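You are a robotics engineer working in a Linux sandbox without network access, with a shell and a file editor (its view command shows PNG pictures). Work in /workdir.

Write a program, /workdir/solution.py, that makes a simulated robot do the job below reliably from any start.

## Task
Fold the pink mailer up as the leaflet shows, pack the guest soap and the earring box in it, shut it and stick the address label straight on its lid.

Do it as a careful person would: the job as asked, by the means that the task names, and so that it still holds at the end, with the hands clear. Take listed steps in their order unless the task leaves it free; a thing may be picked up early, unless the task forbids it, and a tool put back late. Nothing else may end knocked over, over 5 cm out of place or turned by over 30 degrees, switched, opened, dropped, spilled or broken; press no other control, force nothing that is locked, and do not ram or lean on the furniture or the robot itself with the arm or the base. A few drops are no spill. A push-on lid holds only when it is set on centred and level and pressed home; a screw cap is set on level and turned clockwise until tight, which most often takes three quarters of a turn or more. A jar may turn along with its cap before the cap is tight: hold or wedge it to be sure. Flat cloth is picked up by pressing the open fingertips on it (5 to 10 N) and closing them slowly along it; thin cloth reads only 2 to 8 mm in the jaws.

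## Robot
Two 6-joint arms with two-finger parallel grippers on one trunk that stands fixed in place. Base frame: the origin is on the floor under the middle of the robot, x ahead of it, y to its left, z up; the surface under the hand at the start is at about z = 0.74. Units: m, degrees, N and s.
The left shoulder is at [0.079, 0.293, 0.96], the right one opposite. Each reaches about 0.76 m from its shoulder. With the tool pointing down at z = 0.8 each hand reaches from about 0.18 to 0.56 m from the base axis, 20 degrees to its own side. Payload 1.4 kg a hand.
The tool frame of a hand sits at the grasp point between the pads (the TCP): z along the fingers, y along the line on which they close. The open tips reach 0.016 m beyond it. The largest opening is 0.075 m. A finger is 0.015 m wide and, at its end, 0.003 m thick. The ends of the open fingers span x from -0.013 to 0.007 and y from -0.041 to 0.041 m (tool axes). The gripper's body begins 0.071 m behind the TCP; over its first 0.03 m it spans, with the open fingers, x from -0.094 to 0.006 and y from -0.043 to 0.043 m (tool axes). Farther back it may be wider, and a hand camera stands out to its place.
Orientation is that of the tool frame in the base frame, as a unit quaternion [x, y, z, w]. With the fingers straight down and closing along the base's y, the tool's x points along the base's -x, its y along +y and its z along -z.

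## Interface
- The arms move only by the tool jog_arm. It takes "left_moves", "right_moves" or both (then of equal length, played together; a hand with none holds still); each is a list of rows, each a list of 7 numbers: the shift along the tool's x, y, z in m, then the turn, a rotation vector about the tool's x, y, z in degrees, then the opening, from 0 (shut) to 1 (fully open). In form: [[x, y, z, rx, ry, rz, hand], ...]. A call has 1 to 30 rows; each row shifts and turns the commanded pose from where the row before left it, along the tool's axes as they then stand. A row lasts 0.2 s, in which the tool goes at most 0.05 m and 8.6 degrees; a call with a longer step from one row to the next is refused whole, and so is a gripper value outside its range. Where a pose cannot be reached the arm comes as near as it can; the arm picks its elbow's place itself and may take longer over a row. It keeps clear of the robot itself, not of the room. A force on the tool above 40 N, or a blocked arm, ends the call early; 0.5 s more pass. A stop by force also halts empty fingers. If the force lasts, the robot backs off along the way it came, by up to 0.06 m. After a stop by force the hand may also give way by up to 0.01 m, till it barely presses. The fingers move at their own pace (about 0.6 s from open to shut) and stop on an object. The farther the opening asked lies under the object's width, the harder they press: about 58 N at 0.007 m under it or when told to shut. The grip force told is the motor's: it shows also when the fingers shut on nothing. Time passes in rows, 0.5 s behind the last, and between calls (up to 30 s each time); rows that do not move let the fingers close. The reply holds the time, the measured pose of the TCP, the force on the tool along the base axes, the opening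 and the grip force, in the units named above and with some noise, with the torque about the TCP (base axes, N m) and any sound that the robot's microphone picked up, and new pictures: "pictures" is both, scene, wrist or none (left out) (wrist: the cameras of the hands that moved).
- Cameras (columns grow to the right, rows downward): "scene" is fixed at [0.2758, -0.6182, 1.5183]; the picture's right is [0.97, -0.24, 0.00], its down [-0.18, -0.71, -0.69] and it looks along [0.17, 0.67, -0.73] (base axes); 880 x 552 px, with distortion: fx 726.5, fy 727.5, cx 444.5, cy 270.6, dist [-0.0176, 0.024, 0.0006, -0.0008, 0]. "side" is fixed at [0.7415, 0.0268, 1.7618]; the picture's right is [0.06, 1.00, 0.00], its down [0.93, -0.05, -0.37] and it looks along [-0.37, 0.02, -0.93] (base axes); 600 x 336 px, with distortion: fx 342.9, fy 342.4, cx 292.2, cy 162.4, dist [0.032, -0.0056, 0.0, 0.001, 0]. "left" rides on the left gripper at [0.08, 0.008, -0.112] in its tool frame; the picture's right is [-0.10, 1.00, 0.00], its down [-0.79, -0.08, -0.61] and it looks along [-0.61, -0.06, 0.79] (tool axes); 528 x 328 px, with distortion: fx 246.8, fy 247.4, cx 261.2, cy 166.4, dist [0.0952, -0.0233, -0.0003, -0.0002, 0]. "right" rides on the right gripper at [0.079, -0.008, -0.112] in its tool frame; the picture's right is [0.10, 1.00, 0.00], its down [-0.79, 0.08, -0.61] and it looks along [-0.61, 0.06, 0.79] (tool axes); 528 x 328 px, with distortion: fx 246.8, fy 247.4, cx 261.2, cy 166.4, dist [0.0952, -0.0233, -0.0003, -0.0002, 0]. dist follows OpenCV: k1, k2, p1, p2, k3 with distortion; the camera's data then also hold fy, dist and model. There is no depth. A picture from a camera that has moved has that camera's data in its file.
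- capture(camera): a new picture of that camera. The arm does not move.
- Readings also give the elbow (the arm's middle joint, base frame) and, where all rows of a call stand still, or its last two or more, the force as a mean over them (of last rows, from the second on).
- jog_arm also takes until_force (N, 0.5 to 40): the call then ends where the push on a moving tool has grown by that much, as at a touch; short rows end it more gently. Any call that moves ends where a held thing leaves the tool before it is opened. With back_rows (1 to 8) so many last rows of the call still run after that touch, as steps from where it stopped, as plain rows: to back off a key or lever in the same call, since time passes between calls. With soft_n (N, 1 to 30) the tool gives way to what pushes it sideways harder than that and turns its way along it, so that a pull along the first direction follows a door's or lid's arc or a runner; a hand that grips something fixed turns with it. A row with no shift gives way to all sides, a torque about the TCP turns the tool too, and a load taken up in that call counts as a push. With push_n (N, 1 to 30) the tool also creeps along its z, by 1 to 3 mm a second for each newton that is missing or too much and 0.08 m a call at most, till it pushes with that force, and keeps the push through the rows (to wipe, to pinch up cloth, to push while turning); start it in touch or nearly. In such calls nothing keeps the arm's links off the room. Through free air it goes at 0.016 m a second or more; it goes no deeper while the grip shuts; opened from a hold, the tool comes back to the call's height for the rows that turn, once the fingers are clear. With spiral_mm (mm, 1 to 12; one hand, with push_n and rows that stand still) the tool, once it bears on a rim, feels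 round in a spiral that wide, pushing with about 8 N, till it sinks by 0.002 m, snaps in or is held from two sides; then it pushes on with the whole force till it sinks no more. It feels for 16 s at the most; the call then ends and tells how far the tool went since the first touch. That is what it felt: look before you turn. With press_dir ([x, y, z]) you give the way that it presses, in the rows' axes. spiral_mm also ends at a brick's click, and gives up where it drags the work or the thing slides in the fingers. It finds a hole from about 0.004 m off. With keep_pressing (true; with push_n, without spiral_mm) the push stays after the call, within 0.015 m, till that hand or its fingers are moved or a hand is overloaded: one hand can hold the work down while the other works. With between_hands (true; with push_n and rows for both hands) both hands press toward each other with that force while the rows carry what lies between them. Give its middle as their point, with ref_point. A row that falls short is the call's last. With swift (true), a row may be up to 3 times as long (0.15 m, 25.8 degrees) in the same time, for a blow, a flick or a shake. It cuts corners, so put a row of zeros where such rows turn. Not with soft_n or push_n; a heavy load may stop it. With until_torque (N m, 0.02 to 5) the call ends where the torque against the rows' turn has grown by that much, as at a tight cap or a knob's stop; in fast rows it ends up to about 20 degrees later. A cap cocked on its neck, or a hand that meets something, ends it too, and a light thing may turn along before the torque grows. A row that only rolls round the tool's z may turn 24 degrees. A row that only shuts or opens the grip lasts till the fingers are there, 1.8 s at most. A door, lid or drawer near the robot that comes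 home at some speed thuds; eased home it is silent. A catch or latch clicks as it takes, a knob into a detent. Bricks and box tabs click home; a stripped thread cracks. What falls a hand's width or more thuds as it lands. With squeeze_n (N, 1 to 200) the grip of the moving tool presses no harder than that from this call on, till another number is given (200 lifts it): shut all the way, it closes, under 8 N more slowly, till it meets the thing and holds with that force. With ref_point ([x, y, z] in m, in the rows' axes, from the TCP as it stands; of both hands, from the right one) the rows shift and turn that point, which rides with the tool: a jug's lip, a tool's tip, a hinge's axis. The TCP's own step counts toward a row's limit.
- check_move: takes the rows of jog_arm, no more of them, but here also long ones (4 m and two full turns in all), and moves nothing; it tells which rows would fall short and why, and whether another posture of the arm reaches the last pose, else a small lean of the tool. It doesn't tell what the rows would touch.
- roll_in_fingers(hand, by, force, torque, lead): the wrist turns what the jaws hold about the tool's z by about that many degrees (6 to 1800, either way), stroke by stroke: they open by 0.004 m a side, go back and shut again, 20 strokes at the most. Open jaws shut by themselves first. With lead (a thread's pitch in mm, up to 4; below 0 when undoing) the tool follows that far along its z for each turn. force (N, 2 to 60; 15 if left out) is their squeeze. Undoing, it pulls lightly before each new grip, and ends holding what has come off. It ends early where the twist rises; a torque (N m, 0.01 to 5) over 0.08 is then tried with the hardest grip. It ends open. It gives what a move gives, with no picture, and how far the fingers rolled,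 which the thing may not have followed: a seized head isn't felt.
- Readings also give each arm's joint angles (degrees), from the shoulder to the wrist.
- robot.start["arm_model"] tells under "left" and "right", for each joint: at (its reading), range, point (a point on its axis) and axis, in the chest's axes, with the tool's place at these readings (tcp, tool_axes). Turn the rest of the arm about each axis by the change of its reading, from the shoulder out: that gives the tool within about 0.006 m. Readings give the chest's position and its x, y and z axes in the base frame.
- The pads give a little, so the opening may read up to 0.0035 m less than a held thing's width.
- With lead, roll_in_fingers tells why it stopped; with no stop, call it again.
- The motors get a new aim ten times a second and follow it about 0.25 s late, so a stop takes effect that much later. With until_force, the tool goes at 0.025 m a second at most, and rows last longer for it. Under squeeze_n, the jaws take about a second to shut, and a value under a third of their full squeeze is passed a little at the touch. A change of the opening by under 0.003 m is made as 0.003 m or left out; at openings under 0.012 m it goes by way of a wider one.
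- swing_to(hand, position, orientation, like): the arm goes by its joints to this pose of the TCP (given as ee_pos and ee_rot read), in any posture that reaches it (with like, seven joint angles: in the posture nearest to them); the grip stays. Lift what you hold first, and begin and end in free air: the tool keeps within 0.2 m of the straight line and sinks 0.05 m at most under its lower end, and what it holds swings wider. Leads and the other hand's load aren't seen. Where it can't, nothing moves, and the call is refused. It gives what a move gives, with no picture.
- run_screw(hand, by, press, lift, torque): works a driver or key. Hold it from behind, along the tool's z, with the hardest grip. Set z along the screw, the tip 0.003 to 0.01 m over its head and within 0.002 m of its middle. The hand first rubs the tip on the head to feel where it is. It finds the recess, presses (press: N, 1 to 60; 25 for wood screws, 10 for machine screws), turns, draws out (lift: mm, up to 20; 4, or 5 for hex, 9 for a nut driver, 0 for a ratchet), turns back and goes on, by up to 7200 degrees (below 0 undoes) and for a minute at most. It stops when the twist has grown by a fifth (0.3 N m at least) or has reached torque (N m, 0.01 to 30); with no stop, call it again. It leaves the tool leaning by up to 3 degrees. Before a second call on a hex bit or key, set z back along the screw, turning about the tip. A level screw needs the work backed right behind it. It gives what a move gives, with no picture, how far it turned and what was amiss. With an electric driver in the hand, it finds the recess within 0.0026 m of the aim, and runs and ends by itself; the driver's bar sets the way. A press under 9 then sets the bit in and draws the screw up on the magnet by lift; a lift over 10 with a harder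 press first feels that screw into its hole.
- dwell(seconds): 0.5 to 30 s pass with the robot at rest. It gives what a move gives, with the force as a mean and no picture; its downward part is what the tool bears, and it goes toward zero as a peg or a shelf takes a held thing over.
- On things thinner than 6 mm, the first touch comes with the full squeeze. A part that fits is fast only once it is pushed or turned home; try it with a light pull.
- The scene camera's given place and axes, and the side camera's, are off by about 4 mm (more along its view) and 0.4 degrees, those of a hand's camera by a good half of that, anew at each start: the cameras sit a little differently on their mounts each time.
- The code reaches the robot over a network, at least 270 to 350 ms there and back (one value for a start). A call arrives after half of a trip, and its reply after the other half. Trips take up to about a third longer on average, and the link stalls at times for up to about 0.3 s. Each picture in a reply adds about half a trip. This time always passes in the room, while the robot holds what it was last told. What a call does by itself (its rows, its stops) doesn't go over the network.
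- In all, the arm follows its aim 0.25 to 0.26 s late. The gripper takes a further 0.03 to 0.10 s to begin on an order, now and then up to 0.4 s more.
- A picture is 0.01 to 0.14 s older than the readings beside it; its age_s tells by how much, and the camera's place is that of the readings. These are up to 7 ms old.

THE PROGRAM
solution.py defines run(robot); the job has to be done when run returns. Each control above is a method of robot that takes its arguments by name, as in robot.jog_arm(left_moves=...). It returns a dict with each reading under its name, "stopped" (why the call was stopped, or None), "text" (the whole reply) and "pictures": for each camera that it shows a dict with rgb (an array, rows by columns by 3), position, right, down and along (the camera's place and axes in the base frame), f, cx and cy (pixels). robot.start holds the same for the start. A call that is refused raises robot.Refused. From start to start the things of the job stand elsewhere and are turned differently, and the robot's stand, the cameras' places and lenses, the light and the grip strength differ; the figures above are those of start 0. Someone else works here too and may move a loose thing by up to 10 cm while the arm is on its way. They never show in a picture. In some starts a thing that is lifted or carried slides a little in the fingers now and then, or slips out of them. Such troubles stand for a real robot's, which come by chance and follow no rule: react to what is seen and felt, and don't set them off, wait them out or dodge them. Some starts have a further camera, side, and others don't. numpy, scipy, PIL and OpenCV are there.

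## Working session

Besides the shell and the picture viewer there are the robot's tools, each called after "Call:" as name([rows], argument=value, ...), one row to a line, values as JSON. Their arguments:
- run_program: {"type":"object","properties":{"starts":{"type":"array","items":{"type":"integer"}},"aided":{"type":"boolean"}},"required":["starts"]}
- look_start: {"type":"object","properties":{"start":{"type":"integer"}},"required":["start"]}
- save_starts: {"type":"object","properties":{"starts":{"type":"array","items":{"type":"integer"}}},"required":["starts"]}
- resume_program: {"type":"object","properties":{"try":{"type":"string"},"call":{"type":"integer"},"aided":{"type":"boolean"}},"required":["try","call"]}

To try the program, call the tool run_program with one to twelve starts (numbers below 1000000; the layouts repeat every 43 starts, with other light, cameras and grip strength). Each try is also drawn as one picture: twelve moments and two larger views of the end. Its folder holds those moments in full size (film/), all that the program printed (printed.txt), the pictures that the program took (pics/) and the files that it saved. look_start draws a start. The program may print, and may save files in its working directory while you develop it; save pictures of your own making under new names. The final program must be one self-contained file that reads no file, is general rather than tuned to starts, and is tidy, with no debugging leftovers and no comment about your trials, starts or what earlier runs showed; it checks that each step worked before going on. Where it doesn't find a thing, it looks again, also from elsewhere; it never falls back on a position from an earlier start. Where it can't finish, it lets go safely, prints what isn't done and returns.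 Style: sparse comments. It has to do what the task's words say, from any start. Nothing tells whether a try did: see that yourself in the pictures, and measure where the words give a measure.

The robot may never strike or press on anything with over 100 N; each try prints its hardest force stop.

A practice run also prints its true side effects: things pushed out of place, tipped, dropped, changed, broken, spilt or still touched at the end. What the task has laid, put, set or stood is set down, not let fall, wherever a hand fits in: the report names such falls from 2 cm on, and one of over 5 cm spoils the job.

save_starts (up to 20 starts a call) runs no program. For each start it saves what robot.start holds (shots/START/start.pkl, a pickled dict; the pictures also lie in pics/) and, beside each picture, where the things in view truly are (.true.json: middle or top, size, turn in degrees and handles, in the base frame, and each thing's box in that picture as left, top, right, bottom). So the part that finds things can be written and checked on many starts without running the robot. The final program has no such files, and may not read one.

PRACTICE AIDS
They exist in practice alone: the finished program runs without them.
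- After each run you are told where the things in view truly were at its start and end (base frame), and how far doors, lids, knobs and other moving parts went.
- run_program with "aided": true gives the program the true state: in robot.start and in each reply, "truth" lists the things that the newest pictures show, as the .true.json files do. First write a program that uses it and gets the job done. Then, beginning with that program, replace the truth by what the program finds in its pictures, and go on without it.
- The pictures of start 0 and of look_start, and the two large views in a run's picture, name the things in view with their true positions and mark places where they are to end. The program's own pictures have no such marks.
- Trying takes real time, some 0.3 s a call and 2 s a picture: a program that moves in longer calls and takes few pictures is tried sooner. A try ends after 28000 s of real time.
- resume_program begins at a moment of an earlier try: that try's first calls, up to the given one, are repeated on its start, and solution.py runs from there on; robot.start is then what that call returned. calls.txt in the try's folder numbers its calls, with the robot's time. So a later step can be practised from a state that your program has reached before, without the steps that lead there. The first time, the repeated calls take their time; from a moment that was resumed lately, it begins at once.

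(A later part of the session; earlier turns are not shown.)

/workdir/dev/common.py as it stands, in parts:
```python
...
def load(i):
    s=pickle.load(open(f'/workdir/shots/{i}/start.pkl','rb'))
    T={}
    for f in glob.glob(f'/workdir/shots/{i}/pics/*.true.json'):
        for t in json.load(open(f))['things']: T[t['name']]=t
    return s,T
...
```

```bash
cd /workdir; cat dev/sim.py; cat /tmp/t2.py; cat /tmp/t3.py; cat dev/show.py dev/pics.py
```

```text
"dev only: rough local stand-in (own MuJoCo model) for trying motions quickly"
import sys; sys.path.insert(0,'/workdir/dev')
from core import *
import mujoco, common, copy
LONG={'front':'front wall','back':'back wall','lid':'lid','tuck':'tuck flap'}
for h in HANDS:
    for a,b in (('front ear','front ear'),('back ear','back ear'),('lid wing','wing'),('outer wall','wall'),('wall top','top'),('inner wall','inner')): LONG[f'{h} {b}']=f'{h} {a}'
S=lambda v:' '.join(f'{x:.7g}' for x in np.ravel(v))
quat=lambda R:Rotation.from_matrix(R).as_quat()[[3,0,1,2]]
KPM=0.0065; SAT=float(__import__('os').environ.get('SAT',12))
K=vec(270,400,300,17,14,9); PHI=vec(.05,.2,.1,.6,.6,.7)
def prism(shape,z0,z1): return np.array([(x,y,z) for x,y in shape for z in (z0,z1)])/1000
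class Sim:
    class Refused(Exception): pass
    links=0
    def trace(s,names,calls):
        for n in names: print(n,' '.join(f'{np.degrees(q[s.hq[s.names.index(n)]]):.0f}' for c,t,q in s.frames if c in calls))
    clearance=staticmethod(lambda *a:(999,))
    def __init__(s,start=20,M=None,seed=0,err=0.0,keep=0.55,mu=1.3,mucard=0.35,tc=0.006,errors=None,things=None,angles=None,impratio=10,noslip=0,low=0,spin=0.01,pics=False):
        st,TR=common.load(start); s.rng=rng=np.random.default_rng(seed); s.st=st; s.keep=keep; s.pics=pics
        class R: start=st
        rig=Rig(R); s.arms=rig.arms; s.aim=dict(rig.aim); s.q={h:s.arms[h].solve(s.aim[h],rig.joints(h)) for h in HANDS}
        s.err=errors or {h:rng.normal(size=6)*err*vec(.4,.3,.3,1,1,1) for h in HANDS}
        t=TR['pink mailer']; M=flat_pose(1000*t['centre'][0],1000*t['centre'][1],t['yaw']) if M is None else M
        A=[];W=[];ACT=[]
        def mesh(n,V): A.append(f'<mesh name="{n}" vertex="{S(V)}"/>'); return f'type="mesh" mesh="{n}"'
        def panel(name,origin):
            par,pt,ax,shape=PANELS[name]; o=np.zeros(2) if par is None else np.array(pt,float); sh=np.array(shape,float); sh[:,0]=np.clip(sh[:,0],-220,220); sh[:,1]*=.985 if 'top' in name else 1
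            area=cv2.contourArea(sh.astype(np.float32))*1e-6; n=name.replace(' ','_')
            if par is None: x=f'<body name="base" pos="{S(at(M,(0,0,1.5))/1000)}" quat="{S(quat(M[:3,:3]))}"><freejoint/>'
            else:
                d=(sh-o)@np.cross(Z,ax)[:2]; L=np.ptp(sh[abs(d)<.01]@ax[:2]); k=KPM*L*(0.5 if 'inner' in name or 'top' in name else 1)
                x=f'<body name="{n}" pos="{S(np.r_[o-origin,0]/1000)}"><joint name="{n}" axis="{S(ax)}" range="{low} 172" stiffness="{k}" damping="{k*0.01}" armature="2e-5" solreflimit="0.004 1"/>'
            G=mesh(n,prism(sh-o,-1.5,1.5)) if par else 'type="box" size=".0933 .0515 .0015"'
            x+=f'<geom name="{n}" {G} mass="{area*0.45}" friction="{mucard}" rgba=".9 .6 .7 1" contype="1" conaffinity="7"/>'
            return x+''.join(panel(c,o) for c in PANELS if PANELS[c][0]==name)+'</body>'
        W.append(panel('base',np.zeros(2)))
        s.things=things or {n:flat_pose(1000*TR[n]['centre'][0],1000*TR[n]['centre'][1],TR[n]['yaw']) for n in ('guest soap','earring box')}
        for n,size,m,c in (('guest soap',(35,22.5,9),.06,'.9 .8 .3 1'),('earring box',(25,25,9),.02,'.2 .6 .6 1')):
            T=s.things[n]; W.append(f'<body name="{n}" pos="{S(at(T,(0,0,9))/1000)}" quat="{S(quat(T[:3,:3]))}"><freejoint/><geom name="{n}" type="box" size="{S(vec(*size)/1000)}" mass="{m}" friction="0.5" rgba="{c}" contype="1" conaffinity="7"/></body>')
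        for h in HANDS:
            arm=s.arms[h]; x='';last=np.zeros(3); P=arm.points
            for i in range(6):
                x+=f'<body gravcomp="1" pos="{S((P[i]-last)/1000)}"><joint name="{h}{i}" axis="{S(arm.axes[i])}" ref="{arm.home[i]}" armature="{(.2,.2,.1,.01,.005,.003)[i]}" damping="{K[i]*0.08}" frictionloss="{K[i]*np.radians(PHI[i])}" solreffriction="0.004 1" solimpfriction="0.99 0.999 0.001"/><inertial pos="0 0 0" mass="{(.5,1,1,.6,.4,.3)[i]}" diaginertia=".001 .001 .001"/>'; last=P[i]
                if 1<=i<5: x+=f'<geom name="{h} link{i}" type="capsule" fromto="0 0 0 {S((P[i+1]-P[i])/1000)}" size="0.036" class="arm" group="1"/>'
                ACT.append(f'<position joint="{h}{i}" kp="{K[i]}"/>')
            x+=f'<body name="{h}" gravcomp="1" pos="{S((arm.tool[:3,3]-last)/1000)}" quat="{S(quat(arm.tool[:3,:3]))}"><inertial pos="-.04 0 -.1" mass=".5" diaginertia=".001 .001 .001"/>'
            x+=f'<geom name="{h} palm" type="box" pos="-.044 0 -.086" size=".05 .043 .015" class="arm"/><geom name="{h} motor" type="cylinder" pos="-.043 0 -.134" size=".033 .033" class="arm"/><geom name="{h} cam" type="box" pos=".088 0 -.126" size=".014 .02 .012" class="arm"/><geom name="{h} stalk" type="capsule" fromto="0 0 -.125 .075 0 -.128" size=".007" class="arm"/>'
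            for k,sg in enumerate((1,-1)):
                x+=f'<body gravcomp="1"><joint name="{h}f{k}" type="slide" axis="0 {sg} 0" range="0 0.0375" armature="0.3" damping="100"/><inertial pos="0 0 -.03" mass=".05" diaginertia="1e-4 1e-4 1e-4"/>'
                for m,secs in enumerate((((16,-6,5.5,3),(11,-10,7,3.4),(0,-18,7,4.6),(-10,-24.5,7.5,6.4)),((-10,-24.5,7.5,6.4),(-71,-65,8,28)))):
                    V=[(xx,sg*y,z) for z,a,b,t in secs for xx in (a,b) for y in (0,t)]
                    x+=f'<geom name="{h} finger{k}{m}" {mesh(f"{h}{k}{m}",np.array(V)/1000)} class="arm"/>'
                x+='</body>'; ACT.append(f'<position joint="{h}f{k}" kp="16000" forcerange="-58 58"/>')
            W.append(x+'</body>'*7)
        EQ=''.join(f'<joint joint1="{h}f0" joint2="{h}f1" solref="0.004 1"/>' for h in HANDS)
        xml=f'''<mujoco><option timestep="0.001" integrator="implicitfast" cone="elliptic" impratio="{impratio}" noslip_iterations="{noslip}"><flag multiccd="enable"/></option>
<default><geom solref="{tc} 1" solimp="0.95 0.99 0.001"/><default class="arm"><geom contype="2" conaffinity="0" condim="4" friction="{mu} {spin}" rgba=".25 .25 .28 1" mass="0"/></default></default>
<asset>{''.join(A)}</asset><worldbody><geom name="table" type="plane" pos="0 0 .74" size="2 2 1" friction="0.35" contype="4" conaffinity="3" rgba=".8 .65 .4 1"/>{''.join(W)}</worldbody><equality>{EQ}</equality><actuator>{''.join(ACT)}</actuator></mujoco>'''
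        s.m=m=mujoco.MjModel.from_xml_string(xml); s.d=d=mujoco.MjData(m)
        s.names=[n for n in PANELS if n!='base']; s.hq=np.array([m.joint(n.replace(' ','_')).qposadr[0] for n in s.names]); s.hj=np.array([m.joint(n.replace(' ','_')).id for n in s.names]); s.rest=np.zeros(len(s.names))
        s.jq={h:np.array([m.joint(f'{h}{i}').qposadr[0] for i in range(6)]) for h in HANDS}; s.fq={h:m.joint(h+'f0').qposadr[0] for h in HANDS}
        s.lag={h:[] for h in HANDS}; s.gap={h:75. for h in HANDS}; s.gaim=dict(s.gap); s.squeeze={h:58 for h in HANDS}; s.latched=set(); s.sounds=[]; s.frames=[]; s.film=None; s.hits={}; s.peak=0
        for h in HANDS: d.qpos[s.jq[h]]=np.radians(s.q[h]+s.err[h]); d.qpos[s.fq[h]:s.fq[h]+2]=.0375
        for n,a in (angles or {}).items(): i=s.names.index(n); s.rest[i]=a; d.qpos[s.hq[i]]=np.radians(a)
        s.advance(0.3,s.q,s.q); s.start={**st,**s.reply()}; s.start['pictures']={}
    def advance(s,dur,q0,q1):
        m,d=s.m,s.d; n=int(round(dur/0.01))
        for i in range(n):
            for k,h in enumerate(HANDS):
                s.lag[h].append(q0[h]+(q1[h]-q0[h])*(i+1)/n); s.lag[h]=s.lag[h][-12:]; d.ctrl[8*k:8*k+6]=np.radians(s.lag[h][0]+s.err[h]); s.gap[h]+=np.clip(s.gaim[h]-s.gap[h],-1.25,1.25); d.ctrl[8*k+6:8*k+8]=(s.gap[h]-(3 if s.gaim[h]==0 else 0))/2000
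            a=np.degrees(d.qpos[s.hq]); m.qpos_spring[s.hq]=np.radians(a-SAT*np.tanh((a-s.rest)/SAT)); mujoco.mj_step(m,d,10); a=np.degrees(d.qpos[s.hq])
            free=np.array([n.split()[0] not in s.latched or n.split()[-1] not in('wall','top','inner') for n in s.names]) if s.latched else True
            s.rest=np.where(free,np.minimum(np.maximum(s.rest,np.where(a>9,s.keep*(a-9),-99)),a+9),s.rest)
            if i%5==0:
                for h in HANDS:
                    I=[s.names.index(f'{h} {x}') for x in('wall','top','inner')]
                    if h not in s.latched and a[I[0]]>80 and a[I].sum()>255:
                        x=at(panel_poses(dict(zip(s.names,a)))[h+' inner'],(SIDE[h]*221,0,1.5))
                        if abs(x[0])>85 and x[2]<6: s.latched.add(h); s.rest[I]=90; m.jnt_stiffness[s.hj[I]]*=20; m.dof_damping[m.jnt_dofadr[s.hj[I]]]*=40; m.dof_armature[m.jnt_dofadr[s.hj[I]]]=3e-4; s.sounds.append('click')
                for c in d.contact[:d.ncon] if s.film is not None else ():
                    a,b=sorted((m.geom(c.geom1).name,m.geom(c.geom2).name),key=lambda n:' ' not in n or not n.startswith(HANDS))
                    if a.startswith(HANDS) and ' ' in a: s.hits[(a.rstrip('01') if 'link' in a else a[:-1] if 'finger' in a else a,b)]=1
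        if s.film is not None: s.frames.append((len(s.film),d.time,d.qpos.copy()))
    def force(s,h):
        m,d=s.m,s.d; F=np.zeros(3); f=np.zeros(6)
        for i,c in enumerate(d.contact[:d.ncon]):
            for g,sg in ((c.geom1,-1),(c.geom2,1)):
                if m.geom(g).name.startswith(h+' '): mujoco.mj_contactForce(m,d,i,f); F+=sg*c.frame.reshape(3,3).T@f[:3]
        return F
    def body(s,n): b=s.d.body(n); return pose(b.xpos*1000,b.xmat.reshape(3,3))
    def mailer(s): return s.body('base')@pose((0,0,-1.5))
    def angles(s): return dict(zip(s.names,np.degrees(s.d.qpos[s.hq])))
    def reply(s,stopped=None):
        r=dict(clock=s.d.time,stopped=stopped,pictures={},text='')
        for h in HANDS:
            q=np.degrees(s.d.qpos[s.jq[h]])-s.err[h]; T=s.arms[h].forward(q)
            r.update({h+'_ee_pos':T[:3,3]/1000,h+'_ee_rot':Rotation.from_matrix(T[:3,:3]).as_quat(),h+'_joint angles':np.insert(q,2,0),h+'_contact_force':s.force(h),h+'_moment':np.zeros(3),h+'_width':2*s.d.qpos[s.fq[h]]})
        info=lambda n,T:dict(name=n,centre=T[:3,3]/1000,yaw=yaw_of(T),tilt=int(np.degrees(np.arccos(min(1,T[2,2])))))
        r['truth']=[info('pink mailer',s.body('base'))]+[info(n,s.body(n)) for n in s.things]+[dict(name='pink mailer '+LONG[n],now=a) for n,a in s.angles().items()]
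        if s.sounds: r['heard']=' '.join(s.sounds); s.sounds=[]
        if s.hits: r['hits']=' '.join(sorted(f"{a[0]}.{a.split()[1].replace('finger','f')}>{''.join(w[0] for w in b.split('_')).upper()+'g'*('wing' in b) if '_' in b else b[:5]}" for a,b in s.hits)); s.hits={}
        return r
    def jog_arm(s,left_moves=None,right_moves=None,pictures='none',squeeze_n=None):
        rows={h:v for h,v in zip(HANDS,(left_moves,right_moves)) if v}; n=len(next(iter(rows.values()))); assert 0<n<=30
        if s.film is not None: s.film.append(n)
        for h in rows:
            if squeeze_n: k=8*HANDS.index(h); s.m.actuator_forcerange[k+6:k+8]=vec(-1,1)*min(squeeze_n,58)
        s.advance(0.2,s.q,s.q); short=None; near=(999,)
        for i in range(n):
            q=dict(s.q)
            for h,v in rows.items():
                row=np.array(v[i]); assert np.linalg.norm(row[:3])<=0.05 and np.linalg.norm(row[3:6])<=8.6,row
                s.aim[h]=s.aim[h]@nudge(row[:6]*[1000,1000,1000,1,1,1]); s.gaim[h]=row[6]*75
                try: q[h]=s.arms[h].joints_for(s.aim[h],q[h],-0.3)
                except Unreachable: short=f'{h} row {i+1}'
            s.advance(0.2,s.q,q); s.q=q; near=min(near,s.clearance(s.arms,q,s.gap)+(i,)); s.peak=max(s.peak,*(np.linalg.norm(s.force(h)) for h in rows))
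        s.advance(0.45,s.q,s.q); r=s.reply(); s.advance(0.2,s.q,s.q)
        if short: r['out of reach']=short
        if s.peak>38: r['hits']=r.get('hits','')+f' FORCE {s.peak:.0f}'
        if near[0]<32: r['hits']=r.get('hits','')+f' NEAR {near}'
        s.peak=0
        return r
    def swing_to(s,**k): return s.reply()
    def dwell(s,seconds): s.advance(seconds,s.q,s.q); return s.reply()
    def save(s): return copy.deepcopy({k:getattr(s,k) for k in('aim','q','rest','gap','gaim','latched')}),s.d.qpos.copy(),s.m.jnt_stiffness.copy(),s.m.dof_damping.copy()
    def load(s,x): s.lag={h:[] for h in HANDS}; s.__dict__.update(copy.deepcopy(x[0])); s.d.qpos[:]=x[1]; s.d.qvel[:]=0; s.m.jnt_stiffness[:]=x[2]; s.m.dof_damping[:]=x[3]; s.advance(0.05,s.q,s.q)
    def rays(s,eye,V):
        n=len(V); g=np.zeros(n,np.int32); t=np.zeros(n); N=np.zeros(3*n)
        mujoco.mj_multiRay(s.m,s.d,eye/1000,V.ravel(),np.array([1,s.links,0,0,0,0],np.uint8),1,-1,g,t,N,n,10.); N=N.reshape(-1,3)
        return g,t,s.m.geom_rgba[g,:3]*(0.62+0.38*N@unit((-.3,.45,.8)))[:,None]*(g>=0)[:,None]
    def shot(s,M,target,frm,span=260,w=300,hh=225,dist=900):
        eye=at(M,np.array(target)+dist*unit(frm)); z=unit(at(M,target)-eye); x=unit(np.cross(z,Z)); y=np.cross(z,x)
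        u,v=np.meshgrid(np.arange(w)-w/2,np.arange(hh)-hh/2); V=z+(u[...,None]*x+v[...,None]*y)*span/w/dist
        g,t,c=s.rays(eye,V.reshape(-1,3)); im=(c.reshape(hh,w,3)*255).astype(np.uint8); g=g.reshape(hh,w)
        im[:-1,:-1][(g[:-1,:-1]!=g[1:,:-1])|(g[:-1,:-1]!=g[:-1,1:])]//=2
        return im
    def sheet(s,M,calls,target,frm,count=15,span=260,name='out/a.png'):
        F=[f for f in s.frames if f[0] in calls]; F=[F[i] for i in sorted(set(np.linspace(0,len(F)-1,count).round().astype(int)))]; keep=s.d.qpos.copy(); ims=[]
        for c,t,q in F:
            s.d.qpos[:]=q; mujoco.mj_kinematics(s.m,s.d); im=s.shot(M,target,frm,span); cv2.putText(im,f'{c} {t:.1f}',(4,14),0,.45,(255,255,0),1); ims.append(im)
        s.d.qpos[:]=keep; mujoco.mj_forward(s.m,s.d); W=5 if len(ims)>12 else 4; ims+=[ims[0]*0]*(-len(ims)%W)
        common.save('/workdir/'+name,np.vstack([np.hstack(ims[i:i+W]) for i in range(0,len(ims),W)]))
import sys; sys.path.insert(0,'/workdir/dev')
from local import *
s,j=make(410,-25,-90,impratio=100)
j.clear()
for h in HANDS: j.lift_side(h)
for h in HANDS[::-1]: j.fold_back_ear(h)
j.fold_front('left')
for h in HANDS: j.fold_front_ear(h)
j.clear()
hold=j.raise_back('right'); j.locate()
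st=j.roll_side('left'); print(j.lock_side(st))
j.let_go(hold); j.run(j.aside('right'))
j.locate(); st2=j.roll_side('right'); print(j.lock_side(st2))
j.let_go(st,20); j.let_go(st2,20); j.clear()
pickle.dump((s.save(),j.aim),open('/tmp/box.pkl','wb'))
import sys; sys.path.insert(0,'/workdir/dev')
from local import *
A={'front':90,'back':float(os.environ.get('B',90))}
for h in HANDS: A.update({f'{h} {n}':90 for n in('front ear','back ear','wall','top','inner')})
s,j=make(410,-25,-90,impratio=100,angles=A)
s.m.jnt_stiffness[s.hj[s.names.index('back')]]*=5
j.clear()
for n,w,x in (('guest soap',45,-36),('earring box',50,28)):
    I=inv(j.M)@s.body(n); goal=pose((x,2,CARD))
    for a in range(0,360,90):
        if n=='guest soap' and a%180==0: continue
        T=pose(I[:3,3]*(1,1,0),rot(Z*(yaw_of(I)+a)))
        if j.reaches('left',*[placed(j.M@T,(0,4,z),upright(Y,30)) for z in (6,120)]): break
    print(a,yaw_of(T)); j.carry_thing('left',T,goal,32,w)
j.clear(); n0=j.robot.n
j.fold_lid_flaps(); j.clear(); n1=j.robot.n
j.shut_lid('left'); j.clear()
s.sheet(j.M,range(n1+1,j.robot.n),(0,0,90),(1,-0.15,0.2),span=330)
"show.py RUN [regex]: log lines with only the angles that changed"
import sys,glob,re
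for d in sorted(glob.glob(f'/workdir/runs/{sys.argv[1]}*')):
    print('==',d.split('/')[-1]); last={}; cur={}
    for l in open(d+'/log.txt'):
        l=l.rstrip(); cur.update(re.findall(r' ([A-Za-z]{1,3})=(-?\d+)',l))
        if re.match(r'\d+ \d+s',l):
            ch={k:v for k,v in sorted(cur.items()) if abs(int(v)-int(last.get(k,0)))>1}
            l=re.sub(r' [A-Za-z]{1,3}=-?\d+','',l); l=re.sub(r'(-?\d+\.\d?)(?=[ \]])',lambda m:str(round(float(m.group(1)))),l); l=re.sub(r' +\]',']',re.sub(r'\[ +','[',re.sub(' +',' ',l)))
            l=re.sub(r'[lr]\[-?2[01]\d -?\d+ 1[34]\d\] F\[[^\]]*\] w7[45] ','',l)+' '+' '.join(f'{k}={v}' for k,v in ch.items())
            if len(sys.argv)<3 or re.search(sys.argv[2],l) or 'STOP' in l or '!!' in l: print(l[:230]); last.update(ch)
        elif len(sys.argv)<3 or not l.startswith('  ') or re.search(sys.argv[2],l): print(l[:230])
"pics.py RUN n:cam n:cam ... [s=scale] [w=cols]"
import sys,pickle,numpy as np,cv2
L={e['n']:e for e in pickle.load(open(f'/workdir/runs/{sys.argv[1]}/log.pkl','rb'))}; o=dict(a.split('=') for a in sys.argv[2:] if '=' in a); sc=float(o.get('s',1)); ims=[]
for a in sys.argv[2:]:
    if '=' in a: continue
    n,c=a.split(':'); c={'l':'left','r':'right','s':'scene','d':'side'}[c]; p=L[int(n)]['pictures'].get(c)
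    im=np.zeros((328,528,3),np.uint8) if p is None else np.ascontiguousarray(p['rgb']); im=cv2.resize(im,(int(528*sc),int(328*sc)),interpolation=cv2.INTER_CUBIC if sc>1 else cv2.INTER_AREA); cv2.putText(im,a,(4,14),0,.5,(255,255,0),1); ims.append(im)
W=int(o.get('w',3)); ims+=[ims[0]*0]*(-len(ims)%W); cv2.imwrite('/workdir/out/a.png',np.vstack([np.hstack(ims[i:i+W]) for i in range(0,len(ims),W)])[...,::-1])
```

```bash
cd /workdir
cat dev/common.py; cat /tmp/top.py; python3 - <<'E'
import sys; sys.path.insert(0,'/workdir/dev')
import common
st,T=common.load(0)
for n,t in T.items():
    if 'mailer ' not in n: print(n,{k:v for k,v in t.items() if k!='name'})
E
```

```text
import json,glob,pickle,os,math
import numpy as np, cv2
def load(i):
    s=pickle.load(open(f'/workdir/shots/{i}/start.pkl','rb'))
    T={}
    for f in glob.glob(f'/workdir/shots/{i}/pics/*.true.json'):
        for t in json.load(open(f))['things']: T[t['name']]=t
    return s,T
def project(c,P):
    P=np.asarray(P,float)
    d=P-np.asarray(c['position'])
    z=d@np.asarray(c['along']); x=d@np.asarray(c['right'])/z; y=d@np.asarray(c['down'])/z
    k1,k2,p1,p2,k3=c['dist']
    r2=x*x+y*y; g=1+k1*r2+k2*r2*r2+k3*r2**3
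    xd=x*g+2*p1*x*y+p2*(r2+2*x*x); yd=y*g+p1*(r2+2*y*y)+2*p2*x*y
    bad=(z<0.02)|(r2>2.2)
    u=np.where(bad,-1e4,c['f']*xd+c['cx']); v=np.where(bad,-1e4,c['fy']*yd+c['cy'])
    return np.stack([u,v],-1)
def rectify(c,o,ex,ey,w,h,res):
    u,v=np.meshgrid(np.arange(w),np.arange(h))
    P=np.asarray(o)+res*((u-w/2)[...,None]*np.asarray(ex)+(v-h/2)[...,None]*np.asarray(ey))
    m=project(c,P).astype(np.float32)
    return cv2.remap(np.ascontiguousarray(c['rgb']),m[...,0],m[...,1],cv2.INTER_CUBIC)
def save(n,im): cv2.imwrite(n,im[...,::-1])
import sys; sys.path.insert(0,'/workdir/dev')
from harness import *
ims=[]; res=4.0; W,H=320,200
px=lambda P:np.round(np.stack([W/2-P[...,1]/res,H/2-(P[...,0]-530)/res],-1)).astype(np.int32)
for n in eval(sys.argv[1]):
    s,T=common.load(n); c=s['pictures']['scene']
    im=common.rectify(c,(.53,0,.74),(0,-1,0),(-1,0,0),W,H,res/1000).copy()
    M=flat_pose(410,-25,-90)
    for P in OUTLINE[::2,0]: cv2.circle(im,tuple(map(int,px(at(M,P)))),0,(0,0,255))
    t=T.get('address label')
    for m in (n+43,n+86):
        if t is None and os.path.exists(f'shots/{m}'): t=common.load(m)[1].get('address label')
    if t:
        L=flat_pose(1000*t['centre'][0],1000*t['centre'][1],t['yaw']); cv2.polylines(im,[px(at(L,[(-60,-10,0),(60,-10,0),(60,109,0),(-60,109,0)]))],True,(0,255,0))
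    cv2.putText(im,str(n),(3,14),0,.5,(255,255,0),2); ims.append(im)
ims+=[ims[0]*0]*(-len(ims)%5); common.save('out/a.png',np.vstack([np.hstack(ims[i:i+5]) for i in range(0,len(ims),5)]))
pink mailer {'centre': [0.386, -0.06, 0.741], 'size': [0.186, 0.103, 0.003], 'yaw': -70.0, 'tilt': 0, 'foot_top_z': [0.74, 0.743], 'box': [-22, 1, 166, 143]}
guest soap {'centre': [0.367, 0.275, 0.749], 'size': [0.07, 0.045, 0.018], 'yaw': 19.0, 'tilt': 0, 'foot_top_z': [0.74, 0.758], 'box': [317, 18, 372, 97]}
earring box {'centre': [0.305, 0.379, 0.749], 'size': [0.05, 0.05, 0.018], 'yaw': 116.0, 'tilt': 0, 'foot_top_z': [0.74, 0.758], 'box': [430, -9, 501, 27]}
address label {'centre': [0.536, -0.235, 0.815], 'size': [0.09, 0.066, 0.0], 'yaw': -65.0, 'tilt': 0, 'foot_top_z': [0.815, 0.816], 'box': [-19, 199, 17, 236]}
```

```bash
cd /workdir; python3 dev/show.py 041 'raise_back|take_back' | cut -c1-170 | head -60
```

```text
== 041_start0
41 114s catch:201 r[189 20 16] F[-2 -1 3] w75 M(-2,-1,-1) label(224,110,71,17,t0) STOP row 11 (right hand): the force on the tool passed its limit at 4 LI=20 LT=3
TROUBLE lift_side stopped in row 11 (right hand): the force on the tool passed its limit at 40 N (the readings are from after the stop); the commanded pose is now the mea
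END gave up lift_side
wall 733
== 041_start1
3 9s calibrate:141 l[-125 -109 106] F[1 3 0] w75 r[153 -48 105] F[-2 6 0] w75 M(-4,-4,-3) !! right hand out of reac: row 11 (row 11: the arm would meet the robot's body; 
Traceback (most recent call last):
core.Blocked: row 11 (row 11: the arm would meet the robot's body; short by 0.006 m and 4.0 degrees)

wall 33
== 041_start13
TROUBLE fold_front the front wall did not come up ['fold_front:282']
TROUBLE fold_front the front wall did not come up ['fold_front:282']
65 201s fold_front:285 l[-34 1 35] F[-1 -1 7] w25 r[28 23 8] F[0 4 7] w0 M(10,-16,-2) STOP row 6 (left hand): the force on the tool passed its limit at 53 B=11 F=150 LBE=
TROUBLE fold_front stopped in row 6 (left hand): the force on the tool passed its limit at 53 N (the readings are from after the stop); the commanded pose is now the meas
82 254s take_back_ear:326 l[-87 88 29] F[2 4 -1] w2 M(11,-16,-2,t11) B=14 F=75 LBE=90 LFE=93 RFE=96
83 261s raise_back:339 l[-88 59 44] F[1 1 4] w2 M(9,-25,-2) B=41
84 262s raise_back:339 l[-88 58 44] F[1 3 1] w2 M(9,-25,-2) 
85 266s take_back_ear:326 r[88 65 47] F[3 -4 2] w2 M(10,-17,-2) RBE=89
86 268s raise_back:342 l[-87 26 73] F[2 4 -3] w36 M(10,-18,-1) 
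87 276s raise_back:344 l[-197 -70 139] F[-1 0 -1] w75 r[91 21 36] F[-1 1 8] w2 M(10,-20,-2) B=92
wall 1850
== 041_start18
TROUBLE fold_front the front wall did not come up ['fold_front:282']
59 180s fold_front:285 l[-33 4 34] F[-1 -2 10] w27 r[27 25 4] F[2 -2 4] w0 M(-12,0,2) STOP row 6 (left hand): the force on the tool passed its limit at 54 B=12 F=151 LBE=
TROUBLE fold_front stopped in row 6 (left hand): the force on the tool passed its limit at 54 N (the readings are from after the stop); the commanded pose is now the meas
75 233s take_back_ear:326 l[-88 89 34] F[-2 -8 2] w2 M(-12,-3,2,t13) F=76 LBE=90 LFE=92 RFE=93
76 239s raise_back:339 l[-88 62 45] F[1 2 2] w2 M(-12,-4,2) B=35
77 244s take_back_ear:326 r[89 67 46] F[1 1 3] w2 M(-13,-2,2) RBE=90
78 246s raise_back:342 l[-89 28 74] F[2 4 -3] w36 M(-13,-2,2) 
79 253s raise_back:344 l[-190 -91 140] F[1 3 -1] w75 r[88 24 40] F[-2 -1 10] w2 M(-13,1,3) B=90
wall 1327
== 041_start20
47 146s fold_front:285 l[-34 3 34] F[-3 -4 10] w24 r[28 19 7] F[2 1 7] w0 M(7,3,-2) STOP row 6 (left hand): the force on the tool passed its limit at 46 B=6 F=150 LBE=93 
TROUBLE fold_front stopped in row 6 (left hand): the force on the tool passed its limit at 46 N (the readings are from after the stop); the commanded pose is now the meas
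64 199s take_back_ear:326 l[-87 95 33] F[-4 -9 1] w2 M(7,4,-1,t8) B=8 F=73 LBE=90 LFE=77 RFE=96
65 206s raise_back:339 l[-90 58 50] F[0 -1 8] w2 M(5,-0,-1) B=40
66 208s raise_back:339 l[-90 57 51] F[-1 -1 9] w2 M(6,-0,-2) B=43
67 212s take_back_ear:326 r[88 61 50] F[3 -5 3] w2 M(7,3,-1) RBE=89
68 215s raise_back:342 l[-87 22 76] F[2 3 -3] w36 M(7,3,-1) 
69 222s raise_back:344 r[90 23 37] F[0 -1 11] w2 M(7,4,-1) B=89
wall 1194
== 041_start25
3 9s calibrate:141 l[-145 -85 107] F[0 2 0] w75 r[132 -100 105] F[-2 3 -1] w75 M(-1,2,-0) !! left hand out of reach: row 12 (row 12: the arm would meet the robot's body; 
Traceback (most recent call last):
core.Blocked: row 12 (row 12: the arm would meet the robot's body; short by 0.009 m and 7.0 degrees)

wall 20
== 041_start4
TROUBLE fold_front the front wall did not come up ['fold_front:282']
72 231s take_back_ear:326 l[-86 89 32] F[3 8 5] w2 M(2,-5,-1,t9) B=9 F=78 LBE=90 LFE=77 LI=20 LT=4 LW=2 RBE=92 RFE=96 RI=22 RT=2
73 238s raise_back:339 l[-88 58 48] F[1 2 5] w2 M(2,-6,0) B=43
74 240s raise_back:339 l[-88 53 48] F[1 1 3] w2 M(2,-7,-1) B=47 LW=0
75 244s take_back_ear:326 r[90 56 50] F[0 -1 2] w2 M(1,-5,-1) RBE=90
76 247s raise_back:342 l[-86 17 77] F[2 3 -3] w36 M(1,-5,-1) 
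77 252s raise_back:344 r[90 21 38] F[1 -4 14] w2 M(1,-5,0) B=90
91 298s roll_side:364 r[72 8 22] F[0 0 1] w40 M(-4,-1,0) STOP row 12 (right hand): the held thing left the tool; the commanded F=80 LFE=90 LI=118 LT=61 LW=90 RBE=92 RFE=9
wall 1590
== 041_start6
```

```bash
cd /workdir; python3 - <<'E'
import sys; sys.path.insert(0,'/workdir/dev')
from harness import *
for n in range(43):
    s,T=common.load(n); 
    for m in (n+43,n+86):
        if os.path.exists(f'shots/{m}'):
            for k,v in common.load(m)[1].items(): T.setdefault(k,v)
    f=lambda k:('%4d %4d %4d'%(1000*T[k]['centre'][0],1000*T[k]['centre'][1],T[k]['yaw'])) if k in T else '      -       '
    print('%2d'%n,'|'.join(f(k) for k in('pink mailer','address label','guest soap','earring box')),'side' in s['pictures'],np.round(1000*np.array(s['pictures']['scene']['position'])).astype(int))
E
python3 /tmp/top.py "range(20)"
```

```text
 0  386  -60  -70| 536 -235  -65| 367  275   19| 305  379  116 True [ 276 -618 1518]
 1  285  -17 -102| 378 -335 -123| 574  233  175| 431  361  165 True [ 350  727 1432]
 2  342   98 -135| 377 -407  -60| 487  348   20| 309  302  -20 True [  35 -766 1422]
 3  505   99   38| 454 -205 -116| 600  377  169| 363  381 -165 True [  87  772 1371]
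 4  468   57 -105| 543 -255 -104| 550  389  145| 404  296 -113 True [ 313 -514 1556]
 5  338  148  -45| 526 -151  -92| 392  490    5| 482  453  119 True [ 767  741 1436]
 6  460   20  -66| 409 -360  -68| 545  398  137| 434  327   -9 True [ 381 -735 1544]
 7  439   33  141| 463 -277 -122| 363  273   34| 466  284   28 True [ 622  618 1472]
 8  346  -45  111| 271 -424 -118| 435  188  100| 292  264  130 True [ 206 -799 1538]
 9  521  -14  124| 555 -334  -77| 468  291   93| 386  201   34 True [ 163  665 1352]
10  408  -54  -53| 471 -454  -63| 553  208 -162| 470  346   92 True [ 940  784 1870]
11  503   50 -139| 579 -393  -94| 452  371 -133| 503  276 -112 True [ 254 -975 1740]
12  398  -13 -177| 367 -392  -88| 582  387   40| 390  296 -166 True [ 154 -774 1434]
13  351   52 -112| 523 -252 -118| 466  409  110| 607  202  167 True [-136  930 1594]
14  297   -7 -126| 365 -405  -56| 485  228 -101| 320  229  180 True [  53 -792 1392]
15  446  -47  -40| 310 -460  -62| 410  249   -5| 302  231   81 True [  -8 -796 1466]
16  402 -146  -65| 356 -455  -99| 253   86   37| 350  159 -101 True [    2 -1072  1668]
17  469   62 -134| 422 -277 -107| 614  309 -136| 380  310  144 True [ 140 -542 1564]
18  361  -16  -96| 414 -447 -123| 591  206    6| 331  255 -107 True [  56  762 1808]
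19  544   50  102| 528 -346  -56| 362  349 -109| 579  352   69 True [  68 -662 1969]
20  438   45  -86| 610 -240  -64| 679  220   51| 375  306  -77 True [ 216 -708 1365]
21  468  -17   65| 596 -430  -76| 475  299 -138| 361  304 -103 True [ 353 -814 1489]
22  379  215 -107| 513 -212  -98| 428  495  147| 252  423  -30 True [ 758 -435 1468]
23  394   61   21| 511 -209  -68| 360  441   79| 266  471  -45 True [ 874  485 1603]
24  471 -206  -14| 423 -399 -107| 408  128   31| 626  135   71 True [  59  449 1617]
25  292   95  -88| 536 -273 -125| 449  282  -14| 393  404   20 True [ 118  768 1366]
26  469  -67   64| 416 -362  -65| 632  288 -138| 535  263    6 True [ 487  748 1508]
27  324   85 -127| 452 -251 -107| 275  401   61| 390  355 -108 True [ 246  780 1504]
28  344  -91  -38| 372 -416  -95| 411  238  111| 421  360   49 True [  99  661 1455]
29  415  108  166| 429 -306  -84| 341  339  145| 240  342  -66 True [ 244  781 1472]
30  277 -112 -138| 305 -491  -66| 338  334   85| 496  115  -86 True [-302  468 1395]
31  438   10  134| 417 -363 -122| 447  247  175| 397  332  160 True [ 794 -646 1567]
32  441  -26 -118| 568 -314 -115| 623  189   33| 634  374  133 True [ 229  540 1676]
33  454  -19 -108| 415 -459  -81| 618  146  142| 434  263    1 True [ -108 -1042  1591]
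34  402  -63   66| 377 -353 -105| 458  283  144| 566  230 -142 True [ 799 -597 1478]
35  441   26  149| 523 -294  -83| 435  448 -122| 356  270 -102 True [-109 1355 1834]
36  528  -51   89| 464 -361 -124| 411  320  -67| 518  415   90 True [ 118 -611 1514]
37  487    8   63| 575 -396 -116| 560  344 -165| 458  271   21 True [ 247 -547 1624]
38  406  -68 -104| 466 -411 -104| 480  338   26| 352  186  -13 True [ 851  511 1531]
39  492  -55 -133| 414 -450  -90| 411  201  150| 448  315 -101 True [ -565 -1116  1778]
40  540   17   78| 473 -288  -75| 434  283   57| 432  398  -35 True [ 261 -689 1401]
41  454  -46  -31| 441 -350  -90| 510  408   47| 396  364 -163 True [ 279  811 1371]
42  378   34  -60| 496 -242 -108| 386  374  118| 337  483 -104 True [  97  818 1467]
```

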